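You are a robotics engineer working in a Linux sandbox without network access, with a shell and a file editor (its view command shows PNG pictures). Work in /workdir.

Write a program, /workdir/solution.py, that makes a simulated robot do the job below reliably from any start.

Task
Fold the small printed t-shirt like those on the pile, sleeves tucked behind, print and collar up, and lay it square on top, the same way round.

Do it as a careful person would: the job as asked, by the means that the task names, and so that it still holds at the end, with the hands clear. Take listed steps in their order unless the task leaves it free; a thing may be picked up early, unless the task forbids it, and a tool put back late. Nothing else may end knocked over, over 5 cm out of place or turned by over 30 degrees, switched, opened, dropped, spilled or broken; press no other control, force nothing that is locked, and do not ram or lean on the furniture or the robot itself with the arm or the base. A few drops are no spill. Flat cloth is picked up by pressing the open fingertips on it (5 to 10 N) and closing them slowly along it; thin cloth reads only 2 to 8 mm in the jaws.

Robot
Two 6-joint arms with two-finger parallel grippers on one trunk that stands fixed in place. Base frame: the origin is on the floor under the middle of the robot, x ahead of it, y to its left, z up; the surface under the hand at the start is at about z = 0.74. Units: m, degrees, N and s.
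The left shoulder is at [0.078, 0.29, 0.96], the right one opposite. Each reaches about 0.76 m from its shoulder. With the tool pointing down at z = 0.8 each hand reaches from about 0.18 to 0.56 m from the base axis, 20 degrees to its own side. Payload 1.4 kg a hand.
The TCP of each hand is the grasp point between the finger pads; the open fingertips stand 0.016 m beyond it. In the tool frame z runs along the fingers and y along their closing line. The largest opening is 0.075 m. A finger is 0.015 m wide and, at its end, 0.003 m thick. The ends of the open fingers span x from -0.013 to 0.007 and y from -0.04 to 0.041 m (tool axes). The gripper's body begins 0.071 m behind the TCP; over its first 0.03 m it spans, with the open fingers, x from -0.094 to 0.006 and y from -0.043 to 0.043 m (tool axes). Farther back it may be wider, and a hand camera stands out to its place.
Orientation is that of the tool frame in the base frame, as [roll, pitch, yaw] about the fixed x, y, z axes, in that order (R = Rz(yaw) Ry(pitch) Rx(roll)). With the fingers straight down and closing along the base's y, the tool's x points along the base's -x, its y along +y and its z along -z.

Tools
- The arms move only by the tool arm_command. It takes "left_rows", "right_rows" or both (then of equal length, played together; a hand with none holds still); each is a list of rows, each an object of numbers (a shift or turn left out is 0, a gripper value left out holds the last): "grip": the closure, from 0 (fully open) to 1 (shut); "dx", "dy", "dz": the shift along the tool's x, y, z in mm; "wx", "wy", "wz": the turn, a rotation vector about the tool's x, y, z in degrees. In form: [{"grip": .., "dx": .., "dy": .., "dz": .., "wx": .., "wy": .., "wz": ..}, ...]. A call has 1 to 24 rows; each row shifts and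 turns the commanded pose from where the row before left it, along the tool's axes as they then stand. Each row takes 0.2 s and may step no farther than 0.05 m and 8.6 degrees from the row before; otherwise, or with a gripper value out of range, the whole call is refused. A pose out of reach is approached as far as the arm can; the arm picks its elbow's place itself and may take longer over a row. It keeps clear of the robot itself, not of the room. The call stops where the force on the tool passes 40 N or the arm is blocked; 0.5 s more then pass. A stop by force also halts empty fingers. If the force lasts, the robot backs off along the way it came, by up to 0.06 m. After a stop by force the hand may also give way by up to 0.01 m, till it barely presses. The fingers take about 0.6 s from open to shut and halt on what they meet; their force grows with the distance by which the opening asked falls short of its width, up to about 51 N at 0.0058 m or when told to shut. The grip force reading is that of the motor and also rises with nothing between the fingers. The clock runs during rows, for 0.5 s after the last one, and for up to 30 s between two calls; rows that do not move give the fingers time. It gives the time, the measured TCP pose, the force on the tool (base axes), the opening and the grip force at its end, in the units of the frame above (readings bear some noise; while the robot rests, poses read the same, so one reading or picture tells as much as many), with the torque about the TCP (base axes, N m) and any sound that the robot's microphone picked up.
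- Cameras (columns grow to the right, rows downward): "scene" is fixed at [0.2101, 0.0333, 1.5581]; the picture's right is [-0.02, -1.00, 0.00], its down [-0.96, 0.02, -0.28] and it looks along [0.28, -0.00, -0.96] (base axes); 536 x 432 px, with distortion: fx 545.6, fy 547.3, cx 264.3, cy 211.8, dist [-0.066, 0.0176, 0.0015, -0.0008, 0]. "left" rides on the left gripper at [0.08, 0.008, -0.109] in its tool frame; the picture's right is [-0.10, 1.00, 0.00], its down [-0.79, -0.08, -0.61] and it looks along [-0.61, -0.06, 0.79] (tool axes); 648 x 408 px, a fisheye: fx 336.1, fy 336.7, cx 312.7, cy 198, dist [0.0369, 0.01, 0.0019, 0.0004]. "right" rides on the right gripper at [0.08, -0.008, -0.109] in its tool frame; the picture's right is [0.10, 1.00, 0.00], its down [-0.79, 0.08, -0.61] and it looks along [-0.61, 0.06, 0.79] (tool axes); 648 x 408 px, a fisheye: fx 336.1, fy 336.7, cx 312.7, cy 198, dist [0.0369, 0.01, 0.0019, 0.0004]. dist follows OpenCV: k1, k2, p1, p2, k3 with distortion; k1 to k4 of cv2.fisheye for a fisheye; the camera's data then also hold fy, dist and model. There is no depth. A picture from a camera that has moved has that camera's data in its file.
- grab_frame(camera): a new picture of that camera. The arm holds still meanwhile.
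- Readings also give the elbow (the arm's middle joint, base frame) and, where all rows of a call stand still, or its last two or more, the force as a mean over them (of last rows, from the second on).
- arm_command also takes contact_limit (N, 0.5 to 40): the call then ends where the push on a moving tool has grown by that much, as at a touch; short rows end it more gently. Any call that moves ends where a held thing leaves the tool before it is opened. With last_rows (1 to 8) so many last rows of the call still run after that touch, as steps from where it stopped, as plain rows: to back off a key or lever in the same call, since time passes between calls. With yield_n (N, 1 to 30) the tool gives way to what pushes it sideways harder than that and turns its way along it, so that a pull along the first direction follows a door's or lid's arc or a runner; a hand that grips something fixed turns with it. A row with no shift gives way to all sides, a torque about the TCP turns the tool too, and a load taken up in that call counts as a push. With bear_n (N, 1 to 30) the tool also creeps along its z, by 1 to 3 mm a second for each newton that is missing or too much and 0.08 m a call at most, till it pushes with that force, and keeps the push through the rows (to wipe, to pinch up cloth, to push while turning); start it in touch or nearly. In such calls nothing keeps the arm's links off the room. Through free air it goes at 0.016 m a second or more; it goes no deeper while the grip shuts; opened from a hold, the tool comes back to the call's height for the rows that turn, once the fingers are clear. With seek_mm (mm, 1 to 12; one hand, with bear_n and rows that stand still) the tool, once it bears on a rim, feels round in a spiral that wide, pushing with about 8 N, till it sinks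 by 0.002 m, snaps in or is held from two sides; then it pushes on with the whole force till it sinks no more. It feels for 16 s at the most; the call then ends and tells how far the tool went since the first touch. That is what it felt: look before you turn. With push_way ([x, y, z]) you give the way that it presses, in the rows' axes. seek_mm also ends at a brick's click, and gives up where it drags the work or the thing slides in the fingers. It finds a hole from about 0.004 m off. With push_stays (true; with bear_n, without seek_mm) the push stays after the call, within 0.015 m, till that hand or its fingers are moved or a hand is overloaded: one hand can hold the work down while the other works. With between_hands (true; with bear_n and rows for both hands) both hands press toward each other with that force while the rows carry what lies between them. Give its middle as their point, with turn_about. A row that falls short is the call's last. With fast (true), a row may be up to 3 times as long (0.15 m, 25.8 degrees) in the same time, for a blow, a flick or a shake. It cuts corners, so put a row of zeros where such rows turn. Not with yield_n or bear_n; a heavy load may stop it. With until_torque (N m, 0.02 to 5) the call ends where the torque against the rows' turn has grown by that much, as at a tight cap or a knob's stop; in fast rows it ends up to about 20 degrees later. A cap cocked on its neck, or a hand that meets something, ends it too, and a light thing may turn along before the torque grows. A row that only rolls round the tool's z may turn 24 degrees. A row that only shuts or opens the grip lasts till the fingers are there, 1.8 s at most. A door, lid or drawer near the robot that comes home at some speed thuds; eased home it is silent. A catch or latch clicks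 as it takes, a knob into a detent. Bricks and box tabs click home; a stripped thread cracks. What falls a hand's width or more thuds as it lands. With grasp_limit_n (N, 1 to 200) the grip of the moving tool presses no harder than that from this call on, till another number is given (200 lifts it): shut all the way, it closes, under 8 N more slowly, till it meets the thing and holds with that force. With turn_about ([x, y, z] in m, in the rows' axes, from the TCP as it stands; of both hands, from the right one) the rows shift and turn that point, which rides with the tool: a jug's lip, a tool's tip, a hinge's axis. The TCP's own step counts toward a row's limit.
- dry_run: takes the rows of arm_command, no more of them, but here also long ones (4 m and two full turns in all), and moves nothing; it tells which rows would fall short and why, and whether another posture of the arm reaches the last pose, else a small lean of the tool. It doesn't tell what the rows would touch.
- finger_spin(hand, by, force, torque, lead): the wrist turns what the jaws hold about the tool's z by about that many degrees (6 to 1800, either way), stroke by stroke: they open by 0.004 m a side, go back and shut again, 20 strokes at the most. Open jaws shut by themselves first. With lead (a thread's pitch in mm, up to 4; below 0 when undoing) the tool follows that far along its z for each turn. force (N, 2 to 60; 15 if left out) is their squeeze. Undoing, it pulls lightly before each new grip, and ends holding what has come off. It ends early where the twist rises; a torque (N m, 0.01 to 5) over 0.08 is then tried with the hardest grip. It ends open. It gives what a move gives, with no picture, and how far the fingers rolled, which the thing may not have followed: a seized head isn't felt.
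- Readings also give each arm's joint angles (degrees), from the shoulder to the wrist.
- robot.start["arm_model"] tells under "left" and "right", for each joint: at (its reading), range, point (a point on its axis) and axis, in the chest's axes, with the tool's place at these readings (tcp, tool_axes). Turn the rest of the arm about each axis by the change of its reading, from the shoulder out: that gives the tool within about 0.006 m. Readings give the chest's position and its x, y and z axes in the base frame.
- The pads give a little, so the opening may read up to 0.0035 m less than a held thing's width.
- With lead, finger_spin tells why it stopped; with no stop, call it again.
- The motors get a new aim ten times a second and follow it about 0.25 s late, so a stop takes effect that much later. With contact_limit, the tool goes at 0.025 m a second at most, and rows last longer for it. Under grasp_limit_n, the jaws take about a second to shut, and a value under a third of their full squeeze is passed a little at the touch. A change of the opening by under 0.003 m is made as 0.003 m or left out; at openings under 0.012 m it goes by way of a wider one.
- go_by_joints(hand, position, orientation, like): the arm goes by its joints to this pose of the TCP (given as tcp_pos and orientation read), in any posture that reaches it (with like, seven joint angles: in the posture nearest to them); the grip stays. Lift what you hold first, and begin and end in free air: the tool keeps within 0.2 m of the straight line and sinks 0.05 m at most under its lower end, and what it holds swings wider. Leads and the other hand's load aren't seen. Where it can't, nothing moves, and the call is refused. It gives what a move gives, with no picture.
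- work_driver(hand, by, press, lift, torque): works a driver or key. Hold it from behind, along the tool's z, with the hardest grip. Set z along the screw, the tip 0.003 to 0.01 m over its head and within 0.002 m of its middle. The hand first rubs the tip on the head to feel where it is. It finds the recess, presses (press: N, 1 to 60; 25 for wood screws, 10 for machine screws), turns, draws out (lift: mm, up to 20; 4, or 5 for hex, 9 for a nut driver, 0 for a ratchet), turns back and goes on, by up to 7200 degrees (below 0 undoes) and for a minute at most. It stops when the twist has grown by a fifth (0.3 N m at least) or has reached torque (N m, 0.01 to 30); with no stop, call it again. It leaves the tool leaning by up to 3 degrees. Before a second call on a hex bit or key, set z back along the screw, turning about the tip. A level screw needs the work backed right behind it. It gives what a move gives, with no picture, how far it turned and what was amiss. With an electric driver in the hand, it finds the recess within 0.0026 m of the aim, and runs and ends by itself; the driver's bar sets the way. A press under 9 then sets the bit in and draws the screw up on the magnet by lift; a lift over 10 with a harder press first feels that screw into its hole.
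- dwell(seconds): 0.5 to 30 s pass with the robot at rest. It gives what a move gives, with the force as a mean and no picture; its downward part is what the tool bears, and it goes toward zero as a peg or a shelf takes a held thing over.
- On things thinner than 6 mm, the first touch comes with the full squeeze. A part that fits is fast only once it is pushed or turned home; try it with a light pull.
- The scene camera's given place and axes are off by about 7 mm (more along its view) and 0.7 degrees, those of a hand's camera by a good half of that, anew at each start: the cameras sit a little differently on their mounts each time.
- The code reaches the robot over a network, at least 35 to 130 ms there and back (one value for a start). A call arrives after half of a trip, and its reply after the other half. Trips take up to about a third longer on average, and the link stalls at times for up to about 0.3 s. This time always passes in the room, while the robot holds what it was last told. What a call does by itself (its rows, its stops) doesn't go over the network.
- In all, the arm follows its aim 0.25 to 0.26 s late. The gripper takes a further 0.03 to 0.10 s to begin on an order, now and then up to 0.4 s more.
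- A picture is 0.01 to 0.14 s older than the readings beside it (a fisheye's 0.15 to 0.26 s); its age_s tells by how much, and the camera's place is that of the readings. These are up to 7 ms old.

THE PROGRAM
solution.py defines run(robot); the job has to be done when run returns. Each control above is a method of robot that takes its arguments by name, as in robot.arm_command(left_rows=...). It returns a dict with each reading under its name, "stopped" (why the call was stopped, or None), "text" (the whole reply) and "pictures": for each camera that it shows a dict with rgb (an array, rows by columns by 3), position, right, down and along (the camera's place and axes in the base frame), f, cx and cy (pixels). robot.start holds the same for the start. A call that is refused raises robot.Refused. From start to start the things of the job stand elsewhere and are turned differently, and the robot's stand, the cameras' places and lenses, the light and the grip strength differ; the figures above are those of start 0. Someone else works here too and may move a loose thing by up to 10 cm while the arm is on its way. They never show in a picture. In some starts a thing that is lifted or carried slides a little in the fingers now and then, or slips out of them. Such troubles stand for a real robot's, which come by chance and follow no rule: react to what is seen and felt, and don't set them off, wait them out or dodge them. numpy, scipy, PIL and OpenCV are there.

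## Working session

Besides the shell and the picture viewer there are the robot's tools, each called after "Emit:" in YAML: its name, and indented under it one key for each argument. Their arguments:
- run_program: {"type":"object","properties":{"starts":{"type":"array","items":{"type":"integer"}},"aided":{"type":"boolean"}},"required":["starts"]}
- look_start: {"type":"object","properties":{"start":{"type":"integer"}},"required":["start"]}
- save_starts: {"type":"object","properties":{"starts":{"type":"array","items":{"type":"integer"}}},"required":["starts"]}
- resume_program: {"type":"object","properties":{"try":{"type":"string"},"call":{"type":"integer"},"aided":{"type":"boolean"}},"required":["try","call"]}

Start 0 reads:
time: 0.0
left_tcp_pos: [0.3019, 0.1447, 0.9879]
left_orientation: [179.7, 0.5, 179.2]
left_force: [-0.1, -0.1, -0.3]
left_torque: [0.01, 0.0, -0.02]
left_opening: 0.075
left_grip_force: 0.1
left_joint angles: [28.8, 11.5, 0.0, 90.0, 78.2, 90.5, 28.1]
left_elbow: [0.123, 0.265, 1.219]
right_tcp_pos: [0.3203, -0.0889, 0.9503]
right_orientation: [-179.9, 0.1, -179.1]
right_force: [-0.3, -0.8, -0.1]
right_torque: [0.01, 0.01, 0.04]
right_opening: 0.075
right_grip_force: 0.0
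right_joint angles: [34.9, 21.9, 0.0, 85.0, 73.0, 90.2, 34.0]
right_elbow: [0.157, -0.2319, 1.205]
chest position: [0.0, 0.0001, 0.9597]
chest axes: [[1.0, 0.0004, 0.0], [-0.0004, 1.0, 0.0], [0.0, 0.0, 1.0]]
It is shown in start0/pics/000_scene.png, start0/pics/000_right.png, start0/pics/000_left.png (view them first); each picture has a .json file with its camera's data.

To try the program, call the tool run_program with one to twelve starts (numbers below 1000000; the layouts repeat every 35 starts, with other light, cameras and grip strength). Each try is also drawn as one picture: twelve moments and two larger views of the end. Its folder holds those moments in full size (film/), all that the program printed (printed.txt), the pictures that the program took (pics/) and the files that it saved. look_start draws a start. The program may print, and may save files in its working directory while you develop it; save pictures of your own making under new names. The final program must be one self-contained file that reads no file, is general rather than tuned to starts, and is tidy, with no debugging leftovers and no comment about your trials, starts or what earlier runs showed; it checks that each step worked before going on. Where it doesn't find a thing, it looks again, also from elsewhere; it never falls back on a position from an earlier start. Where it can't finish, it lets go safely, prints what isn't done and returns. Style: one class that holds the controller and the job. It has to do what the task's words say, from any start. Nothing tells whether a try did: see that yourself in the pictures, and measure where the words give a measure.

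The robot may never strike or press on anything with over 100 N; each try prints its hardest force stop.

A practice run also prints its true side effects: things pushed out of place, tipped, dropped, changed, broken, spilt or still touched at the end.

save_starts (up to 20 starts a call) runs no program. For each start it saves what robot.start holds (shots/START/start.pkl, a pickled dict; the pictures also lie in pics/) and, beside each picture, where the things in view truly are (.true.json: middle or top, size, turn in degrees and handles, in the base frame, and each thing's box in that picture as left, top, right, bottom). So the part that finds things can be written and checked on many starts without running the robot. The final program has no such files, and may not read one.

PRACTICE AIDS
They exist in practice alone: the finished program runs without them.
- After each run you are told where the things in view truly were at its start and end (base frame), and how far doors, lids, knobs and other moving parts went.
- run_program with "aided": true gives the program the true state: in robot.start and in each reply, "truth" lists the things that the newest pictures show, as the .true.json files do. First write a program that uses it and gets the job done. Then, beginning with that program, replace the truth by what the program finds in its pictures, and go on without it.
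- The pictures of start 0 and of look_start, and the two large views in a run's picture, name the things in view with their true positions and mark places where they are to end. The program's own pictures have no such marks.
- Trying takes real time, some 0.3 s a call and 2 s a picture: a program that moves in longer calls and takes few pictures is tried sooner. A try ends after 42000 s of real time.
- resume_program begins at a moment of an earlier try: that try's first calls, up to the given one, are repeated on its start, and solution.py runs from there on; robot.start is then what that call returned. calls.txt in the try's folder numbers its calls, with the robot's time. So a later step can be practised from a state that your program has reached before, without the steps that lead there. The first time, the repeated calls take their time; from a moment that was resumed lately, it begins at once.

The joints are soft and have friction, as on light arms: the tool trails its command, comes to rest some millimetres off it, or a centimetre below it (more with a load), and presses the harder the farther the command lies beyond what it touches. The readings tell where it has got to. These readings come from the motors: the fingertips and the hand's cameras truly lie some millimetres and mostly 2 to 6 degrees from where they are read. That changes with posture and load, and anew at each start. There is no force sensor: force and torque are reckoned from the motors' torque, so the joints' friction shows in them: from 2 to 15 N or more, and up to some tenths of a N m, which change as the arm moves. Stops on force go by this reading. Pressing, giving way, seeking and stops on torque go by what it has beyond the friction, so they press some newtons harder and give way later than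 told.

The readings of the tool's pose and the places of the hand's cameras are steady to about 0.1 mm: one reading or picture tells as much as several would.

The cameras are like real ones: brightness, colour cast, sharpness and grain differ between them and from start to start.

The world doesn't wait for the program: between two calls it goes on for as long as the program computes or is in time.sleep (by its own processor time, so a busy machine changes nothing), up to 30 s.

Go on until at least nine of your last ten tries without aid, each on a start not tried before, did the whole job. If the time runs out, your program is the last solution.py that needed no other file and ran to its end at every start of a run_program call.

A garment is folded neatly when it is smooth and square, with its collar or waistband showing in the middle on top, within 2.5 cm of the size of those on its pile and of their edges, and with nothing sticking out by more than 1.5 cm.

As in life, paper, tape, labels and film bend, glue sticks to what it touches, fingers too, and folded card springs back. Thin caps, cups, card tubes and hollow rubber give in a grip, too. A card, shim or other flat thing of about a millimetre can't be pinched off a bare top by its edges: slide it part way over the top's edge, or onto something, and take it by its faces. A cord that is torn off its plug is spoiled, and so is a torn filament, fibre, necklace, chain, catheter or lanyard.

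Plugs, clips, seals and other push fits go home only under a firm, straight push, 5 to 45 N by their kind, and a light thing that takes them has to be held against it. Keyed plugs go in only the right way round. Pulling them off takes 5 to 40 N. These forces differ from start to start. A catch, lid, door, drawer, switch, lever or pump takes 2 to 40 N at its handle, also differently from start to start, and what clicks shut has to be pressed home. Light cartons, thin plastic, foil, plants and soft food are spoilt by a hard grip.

```bash
cd /workdir; ls -laR . | head -50; cat start0/pics/*.json; nproc; free -g; python3 -c "import numpy, scipy, cv2, PIL; print(numpy.__version__, scipy.__version__, cv2.__version__, PIL.__version__)"; pip list 2>/dev/null
```

```text
.:
total 16
drwxr-xr-x  4 agent agent 4096 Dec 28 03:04 .
drwxr-xr-x 22 root  root  4096 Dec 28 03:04 ..
drwxr-xr-x  2 agent agent 4096 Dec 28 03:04 pics
drwxr-xr-x  3 agent agent 4096 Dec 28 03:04 start0

./pics:
total 8
drwxr-xr-x 2 agent agent 4096 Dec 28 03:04 .
drwxr-xr-x 4 agent agent 4096 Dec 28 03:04 ..

./start0:
total 12
drwxr-xr-x 3 agent agent 4096 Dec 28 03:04 .
drwxr-xr-x 4 agent agent 4096 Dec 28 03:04 ..
drwxr-xr-x 2 agent agent 4096 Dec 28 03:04 pics

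./start0/pics:
total 936
drwxr-xr-x 2 agent agent   4096 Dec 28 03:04 .
drwxr-xr-x 3 agent agent   4096 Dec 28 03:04 ..
-rw-r--r-- 1 agent agent    271 Jan  1  1970 000_left.json
-rw-r--r-- 1 agent agent 324361 Jan  1  1970 000_left.png
-rw-r--r-- 1 agent agent    273 Jan  1  1970 000_right.json
-rw-r--r-- 1 agent agent 355042 Jan  1  1970 000_right.png
-rw-r--r-- 1 agent agent    277 Jan  1  1970 000_scene.json
-rw-r--r-- 1 agent agent 252992 Jan  1  1970 000_scene.png
{"position": [0.2202, 0.1532, 1.0966], "right": [0.1104, 0.9939, 0.0072], "down": [0.7807, -0.0911, 0.6182], "along": [0.6151, -0.0626, -0.786], "f": 336.1, "cx": 312.7, "cy": 198.0, "fy": 336.7, "dist": [0.0369, 0.01, 0.0019, 0.0004], "model": "fisheye", "age_s": 0.193}{"position": [0.2404, -0.0984, 1.0591], "right": [-0.1139, 0.9935, -0.0021], "down": [0.7839, 0.0911, 0.6142], "along": [0.6103, 0.0682, -0.7891], "f": 336.1, "cx": 312.7, "cy": 198.0, "fy": 336.7, "dist": [0.0369, 0.01, 0.0019, 0.0004], "model": "fisheye", "age_s": 0.201}{"position": [0.2101, 0.0333, 1.5581], "right": [-0.0161, -0.9999, 0.0], "down": [-0.9601, 0.0154, -0.2792], "along": [0.2791, -0.0045, -0.9602], "f": 545.6, "cx": 264.3, "cy": 211.8, "fy": 547.3, "dist": [-0.066, 0.0176, 0.0015, -0.0008, 0], "model": "radial", "age_s": 0.077}2
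               total        used        free      shared  buff/cache   available
Mem:               3           0           3           0           0           3
Swap:              0           0           0
2.3.5 1.16.1 4.12.0 12.3.0
```

View /workdir/start0/pics/000_scene.png

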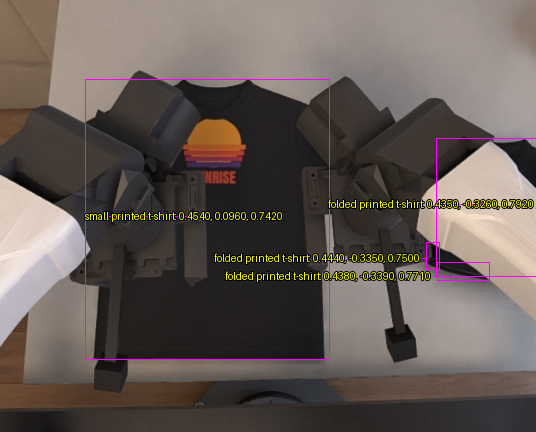

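View /workdir/start0/pics/000_right.png

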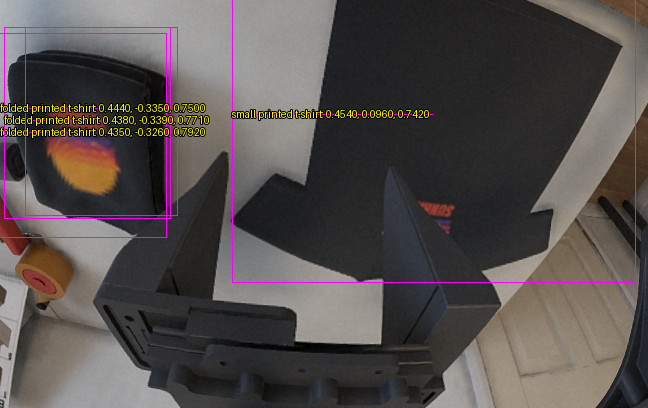

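View /workdir/start0/pics/000_left.png

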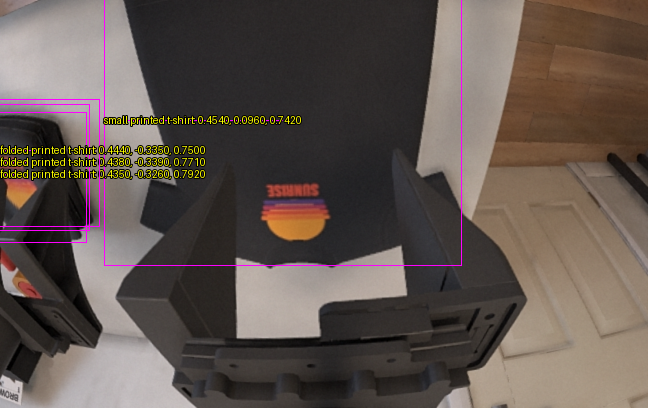

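Emit:
save_starts:
  starts: [0,1,2,3,4,5,6,7,8,9,10,11,12,13,14,15,16,17,18,19]

```text
shots/0: start.pkl, pics/000_scene.true.json, pics/000_right.true.json, pics/000_left.true.json
shots/1: start.pkl, pics/000_scene.true.json, pics/000_right.true.json, pics/000_left.true.json
shots/2: start.pkl, pics/000_scene.true.json, pics/000_right.true.json, pics/000_left.true.json
shots/3: start.pkl, pics/000_scene.true.json, pics/000_right.true.json, pics/000_left.true.json
shots/4: start.pkl, pics/000_scene.true.json, pics/000_right.true.json, pics/000_left.true.json
shots/5: start.pkl, pics/000_scene.true.json, pics/000_right.true.json, pics/000_left.true.json
shots/6: start.pkl, pics/000_scene.true.json, pics/000_right.true.json, pics/000_left.true.json
shots/7: start.pkl, pics/000_scene.true.json, pics/000_right.true.json, pics/000_left.true.json
shots/8: start.pkl, pics/000_scene.true.json, pics/000_right.true.json, pics/000_left.true.json
shots/9: start.pkl, pics/000_scene.true.json, pics/000_right.true.json, pics/000_left.true.json
shots/10: start.pkl, pics/000_scene.true.json, pics/000_right.true.json, pics/000_left.true.json
shots/11: start.pkl, pics/000_scene.true.json, pics/000_right.true.json, pics/000_left.true.json
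shots/12: start.pkl, pics/000_scene.true.json, pics/000_right.true.json, pics/000_left.true.json
shots/13: start.pkl, pics/000_scene.true.json, pics/000_right.true.json, pics/000_left.true.json
shots/14: start.pkl, pics/000_scene.true.json, pics/000_right.true.json, pics/000_left.true.json
shots/15: start.pkl, pics/000_scene.true.json, pics/000_right.true.json, pics/000_left.true.json
shots/16: start.pkl, pics/000_scene.true.json, pics/000_right.true.json, pics/000_left.true.json
shots/17: start.pkl, pics/000_scene.true.json, pics/000_right.true.json, pics/000_left.true.json
shots/18: start.pkl, pics/000_scene.true.json, pics/000_right.true.json, pics/000_left.true.json
shots/19: start.pkl, pics/000_scene.true.json, pics/000_right.true.json, pics/000_left.true.json
```

Emit:
look_start:
  start: 1

```text
time: 0.0
left_tcp_pos: [0.3065, 0.1269, 1.0033]
left_orientation: [-179.3, -0.3, 179.2]
left_force: [0.2, 0.1, -0.4]
left_torque: [0.01, 0.0, -0.02]
left_opening: 0.075
left_grip_force: 0.1
left_joint angles: [30.5, 14.8, 0.0, 82.5, 82.6, 89.2, 29.7]
left_elbow: [0.135, 0.2561, 1.2152]
right_tcp_pos: [0.3051, -0.1332, 0.9505]
right_orientation: [179.2, -0.3, -179.4]
right_force: [1.0, 0.3, -0.4]
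right_torque: [-0.02, 0.01, 0.0]
right_opening: 0.075
right_grip_force: 0.1
right_joint angles: [29.6, 13.7, 0.0, 96.0, 70.2, 89.1, 29.0]
right_elbow: [0.1319, -0.2591, 1.217]
chest position: [-0.0001, 0.0001, 0.9601]
chest axes: [[1.0, 0.0, 0.0], [0.0, 1.0, 0.0], [0.0, 0.0, 1.0]]
pictures: runs/002_start1/pics/000_scene.png, runs/002_start1/pics/000_right.png, runs/002_start1/pics/000_left.png
```

```bash
cd /workdir; ls shots/0 shots/0/pics; cat shots/0/pics/000_scene.true.json; echo; python3 -c "
import pickle
s=pickle.load(open('shots/0/start.pkl','rb'))
for k,v in s.items():
    if k=='pictures':
        for c,p in v.items(): print(c,{a:(b if a!='rgb' else b.shape) for a,b in p.items()})
    else: print(k,v)
"
```

```text
shots/0:
pics
start.pkl

shots/0/pics:
000_left.json
000_left.png
000_left.true.json
000_right.json
000_right.png
000_right.true.json
000_scene.json
000_scene.png
000_scene.true.json
{"time_s": 0.0, "things": [{"name": "small printed t-shirt", "centre": [0.454, 0.096, 0.742], "corners": [[0.226, 0.268, 0.742], [0.219, -0.065, 0.742], [0.563, -0.159, 0.743], [0.574, 0.346, 0.743]], "top_z": 0.748, "own_corners": [[0.226, 0.268, 0.742], [0.219, -0.065, 0.742], [0.563, -0.159, 0.743], [0.574, 0.346, 0.743]], "lies_open": 1.0, "neck": [0.657, 0.092, 0.742], "box": [85, 79, 329, 359]}, {"name": "folded printed t-shirt", "centre": [0.435, -0.326, 0.792], "size": [0.189, 0.229, 0.021], "yaw": -99.0, "tilt": 0, "foot_top_z": [0.782, 0.802], "box": [436, 138, 541, 276]}, {"name": "folded printed t-shirt", "centre": [0.438, -0.339, 0.771], "size": [0.189, 0.229, 0.021], "yaw": -98.0, "tilt": 0, "foot_top_z": [0.758, 0.783], "box": [437, 262, 489, 280]}, {"name": "folded printed t-shirt", "centre": [0.444, -0.335, 0.75], "size": [0.189, 0.229, 0.021], "yaw":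 -101.0, "tilt": 0, "foot_top_z": [0.738, 0.762], "box": [426, 242, 439, 269]}]}
stopped None
text time: 0.0
left_tcp_pos: [0.3019, 0.1447, 0.9879]
left_orientation: [179.7, 0.5, 179.2]
left_force: [-0.1, -0.1, -0.3]
left_torque: [0.01, 0.0, -0.02]
left_opening: 0.075
left_grip_force: 0.1
left_joint angles: [28.8, 11.5, 0.0, 90.0, 78.2, 90.5, 28.1]
left_elbow: [0.123, 0.265, 1.219]
right_tcp_pos: [0.3203, -0.0889, 0.9503]
right_orientation: [-179.9, 0.1, -179.1]
right_force: [-0.3, -0.8, -0.1]
right_torque: [0.01, 0.01, 0.04]
right_opening: 0.075
right_grip_force: 0.0
right_joint angles: [34.9, 21.9, 0.0, 85.0, 73.0, 90.2, 34.0]
right_elbow: [0.157, -0.2319, 1.205]
chest position: [0.0, 0.0001, 0.9597]
chest axes: [[1.0, 0.0004, 0.0], [-0.0004, 1.0, 0.0], [0.0, 0.0, 1.0]]
time 0.0
left_tcp_pos [0.3019, 0.1447, 0.9879]
left_orientation [179.7, 0.5, 179.2]
left_force [-0.1, -0.1, -0.3]
left_torque [0.01, 0.0, -0.02]
left_opening 0.075
left_grip_force 0.1
left_joint angles [28.8, 11.5, 0.0, 90.0, 78.2, 90.5, 28.1]
left_elbow [0.123, 0.265, 1.219]
right_tcp_pos [0.3203, -0.0889, 0.9503]
right_orientation [-179.9, 0.1, -179.1]
right_force [-0.3, -0.8, -0.1]
right_torque [0.01, 0.01, 0.04]
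right_opening 0.075
right_grip_force 0.0
right_joint angles [34.9, 21.9, 0.0, 85.0, 73.0, 90.2, 34.0]
right_elbow [0.157, -0.2319, 1.205]
chest position [0.0, 0.0001, 0.9597]
chest axes [[1.0, 0.0004, 0.0], [-0.0004, 1.0, 0.0], [0.0, 0.0, 1.0]]
scene {'position': array([0.2101, 0.0333, 1.5581]), 'right': array([-0.0161, -0.9999,  0.    ]), 'down': array([-0.9601,  0.0154, -0.2792]), 'along': array([ 0.2791, -0.0045, -0.9602]), 'f': 545.6, 'cx': 264.3, 'cy': 211.8, 'fy': 547.3, 'dist': array([-0.066 ,  0.0176,  0.0015, -0.0008,  0.    ]), 'model': 'radial', 'age_s': 0.077, 'rgb': (432, 536, 3)}
right {'position': array([ 0.2404, -0.0984,  1.0591]), 'right': array([-0.1139,  0.9935, -0.0021]), 'down': array([0.7839, 0.0911, 0.6142]), 'along': array([ 0.6103,  0.0682, -0.7891]), 'f': 336.1, 'cx': 312.7, 'cy': 198.0, 'fy': 336.7, 'dist': array([0.0369, 0.01  , 0.0019, 0.0004]), 'model': 'fisheye', 'age_s': 0.201, 'rgb': (408, 648, 3)}
left {'position': array([0.2202, 0.1532, 1.0966]), 'right': array([0.1104, 0.9939, 0.0072]), 'down': array([ 0.7807, -0.0911,  0.6182]), 'along': array([ 0.6151, -0.0626, -0.786 ]), 'f': 336.1, 'cx': 312.7, 'cy': 198.0, 'fy': 336.7, 'dist': array([0.0369, 0.01  , 0.0019, 0.0004]), 'model': 'fisheye', 'age_s': 0.193, 'rgb': (408, 648, 3)}
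arm_model {'left': {'at': [28.85, 11.48, 0.0, 90.04, 78.22, 90.52, 28.08], 'range': [[-148.0, 173.0], [-88.0, 118.0], [0.0, 0.0], [2.0, 175.0], [-88.0, 88.0], [2.0, 178.0], [-118.0, 118.0]], 'point': [[0.06, 0.3, -0.0409], [0.0775, 0.2903, 0.0], [0.0775, 0.2903, 0.0], [0.1235, 0.265, 0.2587], [0.3443, 0.1434, 0.2686], [0.3792, 0.1242, 0.1948], [0.3449, 0.1434, 0.1593]], 'axis': [[0.0, 0.0, -1.0], [0.4825, 0.8759, 0.0], [0.0, 0.0, 0.0], [0.4825, 0.8759, 0.0], [0.4825, 0.8759, 0.0], [0.8759, -0.4825, 0.0046], [-0.0084, -0.0057, 0.9999]], 'slides': [False, False, False, False, False, False, False], 'tcp': [0.302, 0.1448, 0.0279], 'tool_axes': [[-0.9999, 0.0135, -0.0083], [0.0135, 0.9999, 0.0058], [0.0084, 0.0057, -0.9999]]}, 'right': {'at': [34.91, 21.93, 0.0, 85.04, 73.0, 90.18, 33.99], 'range': [[-148.0, 173.0], [-88.0, 118.0], [0.0, 0.0], [2.0, 175.0], [-88.0, 88.0], [2.0, 178.0], [-118.0, 118.0]], 'point': [[0.06, -0.3, -0.0409], [0.0764, -0.2885, 0.0], [0.0764, -0.2885, 0.0], [0.1572, -0.2321, 0.2449], [0.3637, -0.088, 0.2308], [0.3962, -0.0654, 0.1568], [0.3639, -0.088, 0.1215]], 'axis': [[0.0, 0.0, 1.0], [-0.5723, 0.82, 0.0], [0.0, 0.0, 0.0], [-0.5723, 0.82, 0.0], [-0.5723, 0.82, 0.0], [-0.82, -0.5723, -0.0006], [0.0023, -0.0023, -1.0]], 'slides': [False, False, False, False, False, False, False], 'tcp': [0.3202, -0.0891, -0.0096], 'tool_axes': [[-0.9999, -0.0162, -0.0023], [-0.0162, 0.9999, -0.0023], [0.0023, -0.0023, -1.0]]}}
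```

Emit:
save_starts:
  starts: [20,21,22,23,24,25,26,27,28,29,30,31,32,33,34]

```text
shots/20: start.pkl, pics/000_scene.true.json, pics/000_right.true.json, pics/000_left.true.json
shots/21: start.pkl, pics/000_scene.true.json, pics/000_right.true.json, pics/000_left.true.json
shots/22: start.pkl, pics/000_scene.true.json, pics/000_right.true.json, pics/000_left.true.json
shots/23: start.pkl, pics/000_scene.true.json, pics/000_right.true.json, pics/000_left.true.json
shots/24: start.pkl, pics/000_scene.true.json, pics/000_right.true.json, pics/000_left.true.json
shots/25: start.pkl, pics/000_scene.true.json, pics/000_right.true.json, pics/000_left.true.json
shots/26: start.pkl, pics/000_scene.true.json, pics/000_right.true.json, pics/000_left.true.json
shots/27: start.pkl, pics/000_scene.true.json, pics/000_right.true.json, pics/000_left.true.json
shots/28: start.pkl, pics/000_scene.true.json, pics/000_right.true.json, pics/000_left.true.json
shots/29: start.pkl, pics/000_scene.true.json, pics/000_right.true.json, pics/000_left.true.json
shots/30: start.pkl, pics/000_scene.true.json, pics/000_right.true.json, pics/000_left.true.json
shots/31: start.pkl, pics/000_scene.true.json, pics/000_right.true.json, pics/000_left.true.json
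shots/32: start.pkl, pics/000_scene.true.json, pics/000_right.true.json, pics/000_left.true.json
shots/33: start.pkl, pics/000_scene.true.json, pics/000_right.true.json, pics/000_left.true.json
shots/34: start.pkl, pics/000_scene.true.json, pics/000_right.true.json, pics/000_left.true.json
```

```bash
cd /workdir; mkdir -p dev; cat > dev/mont.py <<'E'
import pickle, numpy as np, cv2, json, sys
for name,rng in (('a',range(0,12)),('b',range(12,24)),('c',range(24,35))):
    ims=[]
    for i in rng:
        s=pickle.load(open(f'shots/{i}/start.pkl','rb'))
        im=s['pictures']['scene']['rgb'][:,:,::-1].copy()
        im=cv2.resize(im,(536,432))
        cv2.putText(im,str(i),(5,25),0,0.9,(0,255,0),2)
        ims.append(im)
    while len(ims)<12: ims.append(np.zeros_like(ims[0]))
    cv2.imwrite(f'dev/m_{name}.png',np.vstack([np.hstack(ims[r*4:r*4+4]) for r in range(3)]))
for i in range(35):
    T={}
    for c in ('scene','left','right'):
        t=json.load(open(f'shots/{i}/pics/000_{c}.true.json'))
        for th in t['things']:
            T[(th['name'],tuple(th['centre']))]=th
    s=pickle.load(open(f'shots/{i}/start.pkl','rb'))
    print(i, s['pictures']['scene']['position'], s['pictures']['scene']['along'],s['pictures']['scene']['rgb'].shape)
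    for th in T.values():
        if 'corners' in th: 
            c=np.array(th['corners'])
            print('   ',th['name'],th['centre'],'hem %.3f'%np.linalg.norm(c[0]-c[1]),'span %.3f'%np.linalg.norm(c[2]-c[3]),'len %.3f'%np.linalg.norm((c[0]+c[1])/2-th['neck']),'ang %.1f'%np.degrees(np.arctan2(*(np.array(th['neck'])-(c[0]+c[1])/2)[[1,0]])), 'hemc',((c[0]+c[1])/2).round(3))
        else: print('   ',th['name'],th['centre'],th.get('size'),th.get('yaw'))
E
python3 dev/mont.py
```

```text
0 [0.2101 0.0333 1.5581] [ 0.2791 -0.0045 -0.9602] (432, 536, 3)
    small printed t-shirt [0.454, 0.096, 0.742] hem 0.333 span 0.505 len 0.435 ang -1.3 hemc [0.222 0.102 0.742]
    folded printed t-shirt [0.435, -0.326, 0.792] [0.189, 0.229, 0.021] -99.0
    folded printed t-shirt [0.438, -0.339, 0.771] [0.189, 0.229, 0.021] -98.0
    folded printed t-shirt [0.444, -0.335, 0.75] [0.189, 0.229, 0.021] -101.0
1 [ 0.1817 -0.1321  1.5537] [ 0.225   0.2366 -0.9452] (432, 536, 3)
    small printed t-shirt [0.448, 0.034, 0.742] hem 0.357 span 0.356 len 0.334 ang 29.7 hemc [ 0.358 -0.164  0.742]
    folded printed t-shirt [0.318, -0.342, 0.792] [0.189, 0.229, 0.021] -89.0
    folded printed t-shirt [0.324, -0.348, 0.771] [0.189, 0.229, 0.021] -88.0
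    folded printed t-shirt [0.327, -0.344, 0.75] [0.189, 0.229, 0.021] -91.0
2 [ 0.1374 -0.0942  1.5585] [ 0.3098  0.1681 -0.9358] (432, 536, 3)
    small printed t-shirt [0.513, 0.005, 0.742] hem 0.357 span 0.357 len 0.335 ang 36.1 hemc [ 0.445 -0.202  0.742]
    folded printed t-shirt [0.346, -0.385, 0.792] [0.189, 0.229, 0.021] -87.0
    folded printed t-shirt [0.353, -0.388, 0.771] [0.189, 0.229, 0.021] -86.0
    folded printed t-shirt [0.358, -0.384, 0.75] [0.189, 0.229, 0.021] -89.0
3 [0.259  0.1052 1.5685] [ 0.1387 -0.1378 -0.9807] (432, 536, 3)
    small printed t-shirt [0.493, 0.084, 0.742] hem 0.332 span 0.504 len 0.435 ang 3.0 hemc [0.262 0.072 0.742]
    folded printed t-shirt [0.376, -0.299, 0.792] [0.189, 0.229, 0.021] -92.0
    folded printed t-shirt [0.379, -0.307, 0.771] [0.189, 0.229, 0.021] -91.0
    folded printed t-shirt [0.385, -0.303, 0.75] [0.189, 0.229, 0.021] -94.0
4 [0.4581 0.1159 1.5509] [-0.2462 -0.1432 -0.9586] (432, 536, 3)
    small printed t-shirt [0.432, 0.071, 0.742] hem 0.356 span 0.357 len 0.335 ang 34.9 hemc [ 0.36  -0.134  0.742]
    folded printed t-shirt [0.362, -0.329, 0.792] [0.189, 0.229, 0.021] -103.0
    folded printed t-shirt [0.363, -0.343, 0.771] [0.189, 0.229, 0.021] -102.0
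    folded printed t-shirt [0.37, -0.336, 0.75] [0.189, 0.229, 0.021] -104.0
5 [0.1645 0.1492 1.5417] [ 0.3737 -0.0964 -0.9225] (432, 536, 3)
    small printed t-shirt [0.455, 0.147, 0.742] hem 0.357 span 0.357 len 0.335 ang 36.5 hemc [ 0.388 -0.06   0.742]
    folded printed t-shirt [0.379, -0.261, 0.792] [0.189, 0.229, 0.021] -81.0
    folded printed t-shirt [0.386, -0.262, 0.771] [0.189, 0.229, 0.021] -80.0
    folded printed t-shirt [0.39, -0.255, 0.75] [0.189, 0.229, 0.021] -83.0
6 [ 0.2669 -0.0446  1.5939] [ 0.0718 -0.0206 -0.9972] (432, 536, 3)
    small printed t-shirt [0.481, 0.003, 0.742] hem 0.333 span 0.504 len 0.435 ang -0.3 hemc [0.25  0.005 0.742]
    folded printed t-shirt [0.334, -0.442, 0.792] [0.189, 0.229, 0.021] -81.0
    folded printed t-shirt [0.34, -0.443, 0.771] [0.189, 0.229, 0.021] -80.0
    folded printed t-shirt [0.345, -0.436, 0.75] [0.189, 0.229, 0.021] -83.0
7 [0.258  0.0812 1.5781] [ 0.0668 -0.1061 -0.9921] (432, 536, 3)
    small printed t-shirt [0.469, 0.03, 0.742] hem 0.333 span 0.505 len 0.435 ang 3.0 hemc [0.238 0.019 0.742]
    folded printed t-shirt [0.302, -0.384, 0.792] [0.189, 0.229, 0.021] -78.0
    folded printed t-shirt [0.309, -0.385, 0.771] [0.189, 0.229, 0.021] -77.0
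    folded printed t-shirt [0.313, -0.378, 0.75] [0.189, 0.229, 0.021] -79.0
8 [ 0.0662 -0.1853  1.5193] [ 0.4494  0.1821 -0.8746] (432, 536, 3)
    small printed t-shirt [0.445, -0.07, 0.742] hem 0.333 span 0.504 len 0.434 ang 3.6 hemc [ 0.214 -0.084  0.742]
    folded printed t-shirt [0.438, -0.482, 0.792] [0.189, 0.229, 0.021] -88.0
    folded printed t-shirt [0.445, -0.487, 0.771] [0.189, 0.229, 0.021] -87.0
    folded printed t-shirt [0.448, -0.483, 0.75] [0.189, 0.229, 0.021] -90.0
9 [0.2383 0.0175 1.5763] [ 0.1123  0.0839 -0.9901] (432, 536, 3)
    small printed t-shirt [0.441, 0.107, 0.742] hem 0.357 span 0.357 len 0.335 ang 35.3 hemc [ 0.371 -0.099  0.742]
    folded printed t-shirt [0.306, -0.301, 0.792] [0.189, 0.229, 0.021] -87.0
    folded printed t-shirt [0.313, -0.304, 0.771] [0.189, 0.229, 0.021] -85.0
    folded printed t-shirt [0.318, -0.3, 0.75] [0.189, 0.229, 0.021] -88.0
10 [ 0.2124 -0.162   1.5522] [ 0.2236  0.1649 -0.9606] (432, 536, 3)
    small printed t-shirt [0.488, -0.069, 0.742] hem 0.357 span 0.356 len 0.335 ang 31.3 hemc [ 0.403 -0.269  0.742]
    folded printed t-shirt [0.35, -0.481, 0.792] [0.189, 0.229, 0.021] -94.0
    folded printed t-shirt [0.354, -0.49, 0.771] [0.189, 0.229, 0.021] -93.0
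    folded printed t-shirt [0.359, -0.487, 0.75] [0.189, 0.229, 0.021] -96.0
11 [0.1817 0.1618 1.5343] [ 0.205  -0.3313 -0.921 ] (432, 536, 3)
    small printed t-shirt [0.451, -0.037, 0.742] hem 0.356 span 0.356 len 0.334 ang 34.7 hemc [ 0.378 -0.242  0.742]
    folded printed t-shirt [0.34, -0.43, 0.792] [0.189, 0.229, 0.021] -92.0
    folded printed t-shirt [0.343, -0.438, 0.771] [0.189, 0.229, 0.021] -91.0
    folded printed t-shirt [0.349, -0.434, 0.75] [0.189, 0.229, 0.021] -94.0
12 [ 0.155  -0.0118  1.5572] [ 0.2848 -0.0112 -0.9585] (432, 536, 3)
    small printed t-shirt [0.424, 0.01, 0.742] hem 0.356 span 0.357 len 0.335 ang 35.9 hemc [ 0.356 -0.196  0.742]
    folded printed t-shirt [0.345, -0.372, 0.792] [0.189, 0.229, 0.021] -77.0
    folded printed t-shirt [0.352, -0.374, 0.771] [0.189, 0.229, 0.021] -76.0
    folded printed t-shirt [0.356, -0.366, 0.75] [0.189, 0.229, 0.021] -79.0
13 [ 0.5728 -0.0971  1.5212] [-0.3561  0.2349 -0.9044] (432, 536, 3)
    small printed t-shirt [0.478, 0.087, 0.742] hem 0.333 span 0.505 len 0.435 ang 2.6 hemc [0.246 0.076 0.742]
    folded printed t-shirt [0.378, -0.337, 0.792] [0.189, 0.229, 0.021] -80.0
    folded printed t-shirt [0.384, -0.338, 0.771] [0.189, 0.229, 0.021] -78.0
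    folded printed t-shirt [0.389, -0.331, 0.75] [0.189, 0.229, 0.021] -81.0
14 [ 0.1959 -0.116   1.562 ] [ 0.2611 -0.0733 -0.9625] (432, 536, 3)
    small printed t-shirt [0.53, -0.073, 0.742] hem 0.357 span 0.356 len 0.335 ang 35.3 hemc [ 0.46  -0.279  0.742]
    folded printed t-shirt [0.423, -0.48, 0.792] [0.189, 0.229, 0.021] -86.0
    folded printed t-shirt [0.43, -0.483, 0.771] [0.189, 0.229, 0.021] -85.0
    folded printed t-shirt [0.435, -0.478, 0.75] [0.189, 0.229, 0.021] -87.0
15 [ 0.1823 -0.0378  1.5694] [ 0.2301  0.0838 -0.9696] (432, 536, 3)
    small printed t-shirt [0.479, 0.006, 0.742] hem 0.356 span 0.356 len 0.335 ang 36.4 hemc [ 0.412 -0.201  0.742]
    folded printed t-shirt [0.308, -0.38, 0.792] [0.189, 0.229, 0.021] -95.0
    folded printed t-shirt [0.311, -0.391, 0.771] [0.189, 0.229, 0.021] -94.0
    folded printed t-shirt [0.317, -0.387, 0.75] [0.189, 0.229, 0.021] -97.0
16 [ 0.2342 -0.05    1.5852] [ 0.1256  0.1064 -0.9864] (432, 536, 3)
    small printed t-shirt [0.503, 0.041, 0.742] hem 0.333 span 0.505 len 0.435 ang 3.0 hemc [0.272 0.03  0.742]
    folded printed t-shirt [0.351, -0.365, 0.792] [0.189, 0.229, 0.021] -99.0
    folded printed t-shirt [0.353, -0.378, 0.771] [0.189, 0.229, 0.021] -98.0
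    folded printed t-shirt [0.359, -0.374, 0.75] [0.189, 0.229, 0.021] -101.0
17 [ 0.2508 -0.0525  1.561 ] [ 0.1685  0.1884 -0.9675] (432, 536, 3)
    small printed t-shirt [0.477, 0.105, 0.742] hem 0.355 span 0.357 len 0.335 ang 36.1 hemc [ 0.409 -0.102  0.742]
    folded printed t-shirt [0.415, -0.333, 0.792] [0.189, 0.229, 0.021] -85.0
    folded printed t-shirt [0.421, -0.336, 0.771] [0.189, 0.229, 0.021] -84.0
    folded printed t-shirt [0.426, -0.331, 0.75] [0.189, 0.229, 0.021] -87.0
18 [0.1693 0.0984 1.5572] [ 0.2702 -0.1016 -0.9574] (432, 536, 3)
    small printed t-shirt [0.43, 0.074, 0.742] hem 0.357 span 0.356 len 0.335 ang 31.3 hemc [ 0.345 -0.126  0.742]
    folded printed t-shirt [0.288, -0.271, 0.792] [0.189, 0.229, 0.021] -87.0
    folded printed t-shirt [0.294, -0.275, 0.771] [0.189, 0.229, 0.021] -86.0
    folded printed t-shirt [0.299, -0.27, 0.75] [0.189, 0.229, 0.021] -88.0
19 [ 0.1716 -0.0169  1.5541] [ 0.3416 -0.0276 -0.9394] (432, 536, 3)
    small printed t-shirt [0.522, -0.001, 0.742] hem 0.357 span 0.357 len 0.335 ang 35.5 hemc [ 0.452 -0.208  0.742]
    folded printed t-shirt [0.371, -0.412, 0.792] [0.189, 0.229, 0.021] -107.0
    folded printed t-shirt [0.371, -0.423, 0.771] [0.189, 0.229, 0.021] -106.0
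    folded printed t-shirt [0.378, -0.417, 0.75] [0.189, 0.229, 0.021] -108.0
20 [ 0.1396 -0.1367  1.5305] [ 0.3805  0.2097 -0.9007] (432, 536, 3)
    small printed t-shirt [0.506, -0.032, 0.742] hem 0.357 span 0.357 len 0.335 ang 34.9 hemc [ 0.434 -0.238  0.742]
    folded printed t-shirt [0.437, -0.429, 0.792] [0.189, 0.229, 0.021] -94.0
    folded printed t-shirt [0.44, -0.438, 0.771] [0.189, 0.229, 0.021] -93.0
    folded printed t-shirt [0.446, -0.434, 0.75] [0.189, 0.229, 0.021] -95.0
21 [0.4393 0.0766 1.5653] [-0.2039 -0.1933 -0.9597] (432, 536, 3)
    small printed t-shirt [0.477, -0.022, 0.742] hem 0.355 span 0.356 len 0.335 ang 31.4 hemc [ 0.392 -0.221  0.742]
    folded printed t-shirt [0.297, -0.36, 0.792] [0.189, 0.229, 0.021] -88.0
    folded printed t-shirt [0.304, -0.365, 0.771] [0.189, 0.229, 0.021] -87.0
    folded printed t-shirt [0.307, -0.361, 0.75] [0.189, 0.229, 0.021] -90.0
22 [ 0.3364 -0.1267  1.5684] [ 0.0475  0.3394 -0.9394] (432, 536, 3)
    small printed t-shirt [0.535, 0.067, 0.742] hem 0.333 span 0.504 len 0.435 ang -0.3 hemc [0.304 0.068 0.742]
    folded printed t-shirt [0.472, -0.33, 0.792] [0.189, 0.229, 0.021] -94.0
    folded printed t-shirt [0.475, -0.339, 0.771] [0.189, 0.229, 0.021] -93.0
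    folded printed t-shirt [0.48, -0.336, 0.75] [0.189, 0.229, 0.021] -96.0
23 [0.2295 0.0759 1.5614] [ 0.13   -0.1886 -0.9734] (432, 536, 3)
    small printed t-shirt [0.451, -0.035, 0.742] hem 0.356 span 0.357 len 0.335 ang 35.1 hemc [ 0.38  -0.24   0.742]
    folded printed t-shirt [0.327, -0.398, 0.792] [0.189, 0.229, 0.021] -98.0
    folded printed t-shirt [0.33, -0.41, 0.771] [0.189, 0.229, 0.021] -97.0
    folded printed t-shirt [0.336, -0.407, 0.75] [0.189, 0.229, 0.021] -99.0
24 [0.0814 0.1128 1.5356] [ 0.4233 -0.1524 -0.8931] (432, 536, 3)
    small printed t-shirt [0.476, 0.038, 0.742] hem 0.356 span 0.356 len 0.334 ang 31.6 hemc [ 0.392 -0.162  0.742]
    folded printed t-shirt [0.301, -0.376, 0.792] [0.189, 0.229, 0.021] -95.0
    folded printed t-shirt [0.304, -0.387, 0.771] [0.189, 0.229, 0.021] -94.0
    folded printed t-shirt [0.31, -0.383, 0.75] [0.189, 0.229, 0.021] -97.0
25 [-0.0225 -0.1347  1.8592] [ 0.4229  0.074  -0.9031] (432, 536, 3)
    small printed t-shirt [0.533, -0.033, 0.742] hem 0.333 span 0.505 len 0.434 ang -0.7 hemc [ 0.302 -0.03   0.742]
    folded printed t-shirt [0.362, -0.406, 0.792] [0.189, 0.229, 0.021] -92.0
    folded printed t-shirt [0.366, -0.414, 0.771] [0.189, 0.229, 0.021] -91.0
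    folded printed t-shirt [0.371, -0.41, 0.75] [0.189, 0.229, 0.021] -94.0
26 [0.1395 0.072  1.5581] [ 0.3207 -0.0883 -0.9431] (432, 536, 3)
    small printed t-shirt [0.477, 0.034, 0.742] hem 0.357 span 0.357 len 0.335 ang 36.4 hemc [ 0.41  -0.173  0.742]
    folded printed t-shirt [0.294, -0.379, 0.792] [0.189, 0.229, 0.021] -92.0
    folded printed t-shirt [0.297, -0.387, 0.771] [0.189, 0.229, 0.021] -91.0
    folded printed t-shirt [0.303, -0.383, 0.75] [0.189, 0.229, 0.021] -94.0
27 [ 0.1337 -0.1183  1.5277] [ 0.295   0.3107 -0.9036] (432, 536, 3)
    small printed t-shirt [0.441, 0.072, 0.742] hem 0.357 span 0.357 len 0.336 ang 36.2 hemc [ 0.373 -0.135  0.742]
    folded printed t-shirt [0.366, -0.329, 0.792] [0.189, 0.229, 0.021] -88.0
    folded printed t-shirt [0.372, -0.334, 0.771] [0.189, 0.229, 0.021] -87.0
    folded printed t-shirt [0.377, -0.329, 0.75] [0.189, 0.229, 0.021] -89.0
28 [0.0929 0.1358 1.5395] [ 0.4086 -0.1273 -0.9038] (432, 536, 3)
    small printed t-shirt [0.449, 0.111, 0.742] hem 0.357 span 0.356 len 0.335 ang 35.6 hemc [ 0.38  -0.095  0.742]
    folded printed t-shirt [0.292, -0.339, 0.792] [0.189, 0.229, 0.021] -85.0
    folded printed t-shirt [0.298, -0.341, 0.771] [0.189, 0.229, 0.021] -84.0
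    folded printed t-shirt [0.304, -0.337, 0.75] [0.189, 0.229, 0.021] -87.0
29 [ 0.2225 -0.1117  1.5802] [ 0.1341  0.1724 -0.9759] (432, 536, 3)
    small printed t-shirt [0.486, 0.029, 0.742] hem 0.357 span 0.357 len 0.335 ang 35.3 hemc [ 0.416 -0.177  0.742]
    folded printed t-shirt [0.307, -0.353, 0.792] [0.189, 0.229, 0.021] -103.0
    folded printed t-shirt [0.308, -0.367, 0.771] [0.189, 0.229, 0.021] -102.0
    folded printed t-shirt [0.315, -0.36, 0.75] [0.189, 0.229, 0.021] -104.0
30 [0.1486 0.115  1.5469] [ 0.3116 -0.1865 -0.9317] (432, 536, 3)
    small printed t-shirt [0.438, 0.022, 0.742] hem 0.357 span 0.357 len 0.335 ang 31.0 hemc [ 0.352 -0.178  0.742]
    folded printed t-shirt [0.374, -0.389, 0.792] [0.189, 0.229, 0.021] -79.0
    folded printed t-shirt [0.38, -0.39, 0.771] [0.189, 0.229, 0.021] -78.0
    folded printed t-shirt [0.384, -0.382, 0.75] [0.189, 0.229, 0.021] -81.0
31 [ 0.2747 -0.0175  1.5683] [ 0.1509  0.1166 -0.9816] (432, 536, 3)
    small printed t-shirt [0.488, 0.083, 0.742] hem 0.333 span 0.504 len 0.434 ang 4.4 hemc [0.258 0.065 0.742]
    folded printed t-shirt [0.398, -0.325, 0.792] [0.189, 0.229, 0.021] -91.0
    folded printed t-shirt [0.402, -0.332, 0.771] [0.189, 0.229, 0.021] -90.0
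    folded printed t-shirt [0.407, -0.328, 0.75] [0.189, 0.229, 0.021] -93.0
32 [0.2576 0.1163 1.5742] [ 0.0807 -0.1853 -0.9794] (432, 536, 3)
    small printed t-shirt [0.476, 0.024, 0.742] hem 0.357 span 0.357 len 0.335 ang 36.6 hemc [ 0.41  -0.184  0.742]
    folded printed t-shirt [0.306, -0.345, 0.792] [0.189, 0.229, 0.021] -87.0
    folded printed t-shirt [0.312, -0.348, 0.771] [0.189, 0.229, 0.021] -85.0
    folded printed t-shirt [0.318, -0.344, 0.75] [0.189, 0.229, 0.021] -88.0
33 [ 0.1932 -0.0493  1.564 ] [ 0.2181 -0.0662 -0.9737] (432, 536, 3)
    small printed t-shirt [0.428, -0.054, 0.742] hem 0.333 span 0.504 len 0.435 ang 1.9 hemc [ 0.196 -0.062  0.742]
    folded printed t-shirt [0.319, -0.464, 0.792] [0.189, 0.229, 0.021] -94.0
    folded printed t-shirt [0.322, -0.474, 0.771] [0.189, 0.229, 0.021] -93.0
    folded printed t-shirt [0.328, -0.47, 0.75] [0.189, 0.229, 0.021] -96.0
34 [ 0.1547 -0.1388  1.5437] [ 0.2748  0.255  -0.9271] (432, 536, 3)
    small printed t-shirt [0.448, 0.024, 0.742] hem 0.333 span 0.504 len 0.434 ang -1.4 hemc [0.217 0.03  0.742]
    folded printed t-shirt [0.312, -0.337, 0.792] [0.189, 0.229, 0.021] -84.0
    folded printed t-shirt [0.318, -0.338, 0.771] [0.189, 0.229, 0.021] -82.0
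    folded printed t-shirt [0.323, -0.333, 0.75] [0.189, 0.229, 0.021] -85.0
```

View /workdir/dev/m_a.png

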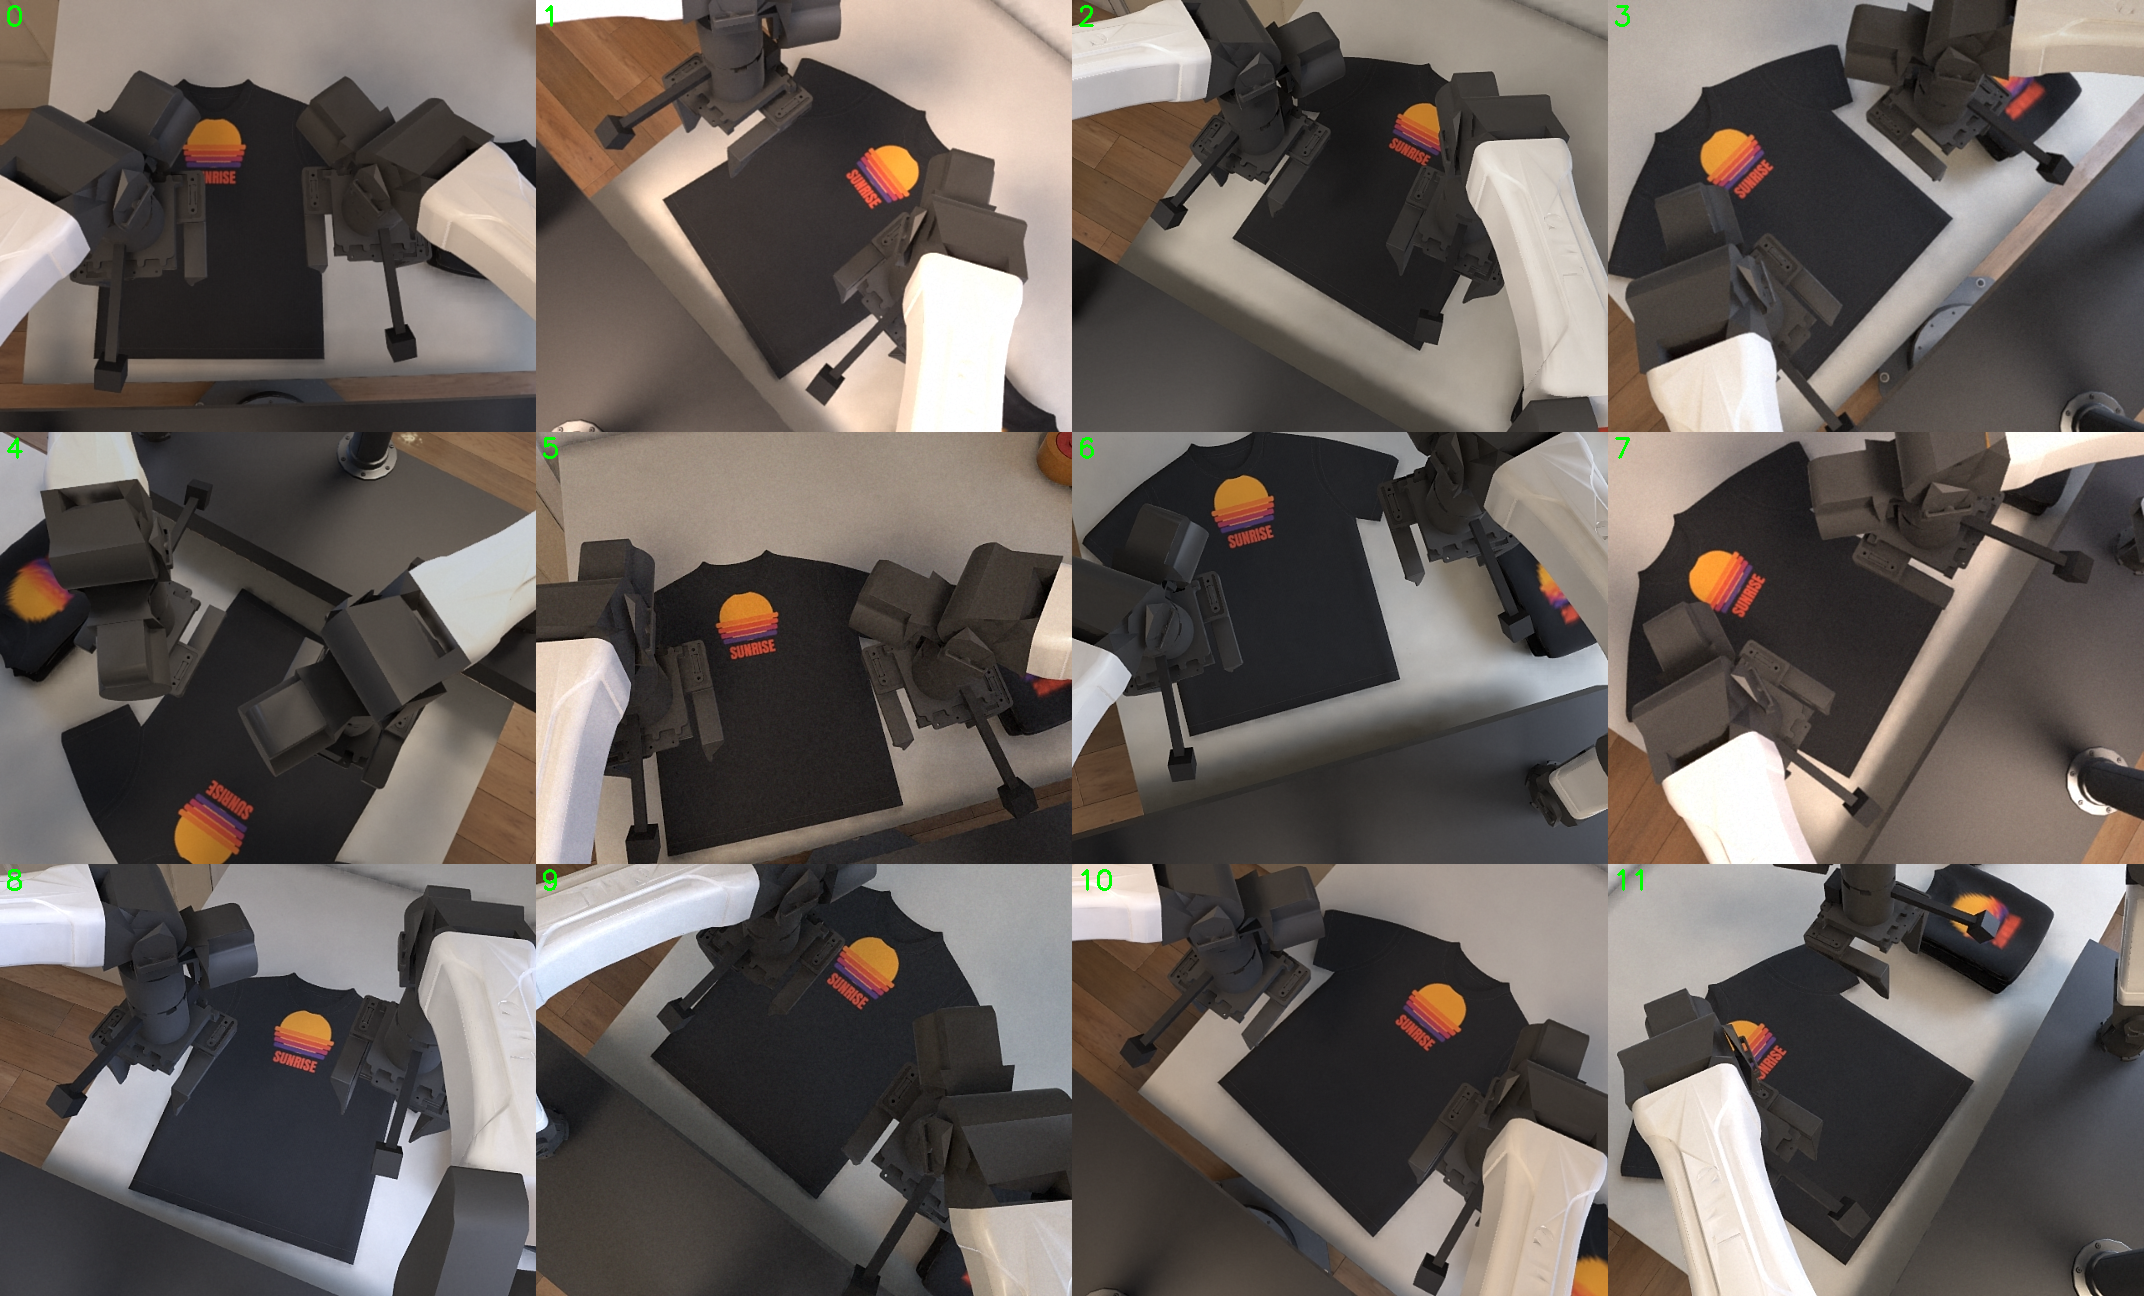

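```bash
cd /workdir; cat > dev/geo.py <<'E'
import numpy as np, cv2
def project(p, P):
    P=np.asarray(P,float)
    d=P-np.asarray(p['position'])
    x=d@np.asarray(p['right']); y=d@np.asarray(p['down']); z=d@np.asarray(p['along'])
    k=np.asarray(p['dist'],float)
    if p['model']=='fisheye':
        r=np.hypot(x,y); th=np.arctan2(r,z); t2=th*th
        td=th*(1+t2*(k[0]+t2*(k[1]+t2*(k[2]+t2*k[3]))))
        s=td/np.maximum(r,1e-9); u=x*s; v=y*s; ok=th<1.35
    else:
        zz=np.maximum(z,1e-6); a=x/zz; b=y/zz; r2=a*a+b*b
        g=1+r2*(k[0]+r2*(k[1]+r2*k[4]))
        u=a*g+2*k[2]*a*b+k[3]*(r2+2*a*a); v=b*g+k[2]*(r2+2*b*b)+2*k[3]*a*b; ok=(z>0)&(r2<1.0)
    return np.stack([p['f']*u+p['cx'],p['fy']*v+p['cy']],-1),ok
def top(p,z=0.742,x0=0.0,x1=0.85,y0=-0.7,y1=0.5,res=0.002):
    xs=np.arange(x1,x0,-res); ys=np.arange(y1,y0,-res)
    X,Y=np.meshgrid(xs,ys,indexing='ij')
    uv,ok=project(p,np.stack([X,Y,np.full_like(X,z)],-1))
    uv[~ok]=-10
    return cv2.remap(p['rgb'],uv[...,0].astype('f'),uv[...,1].astype('f'),cv2.INTER_LINEAR)
E
cat > dev/mont2.py <<'E'
import pickle, numpy as np, cv2, json, sys
sys.path.insert(0,'dev'); from geo import *
for name,rng in (('a',range(0,12)),('b',range(12,24)),('c',range(24,35))):
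  for cam in ('scene','right'):
    ims=[]
    for i in rng:
        s=pickle.load(open(f'shots/{i}/start.pkl','rb'))
        im=top(s['pictures'][cam],res=0.0025,x1=0.95,y0=-0.8)[:,:,::-1].copy()
        cv2.putText(im,str(i),(5,25),0,0.9,(0,255,0),2)
        ims.append(im)
    while len(ims)<12: ims.append(np.zeros_like(ims[0]))
    cv2.imwrite(f'dev/t_{cam}_{name}.png',np.vstack([np.hstack(ims[r*4:r*4+4]) for r in range(3)]))
E
python3 dev/mont2.py
```

```text
(no output)
```

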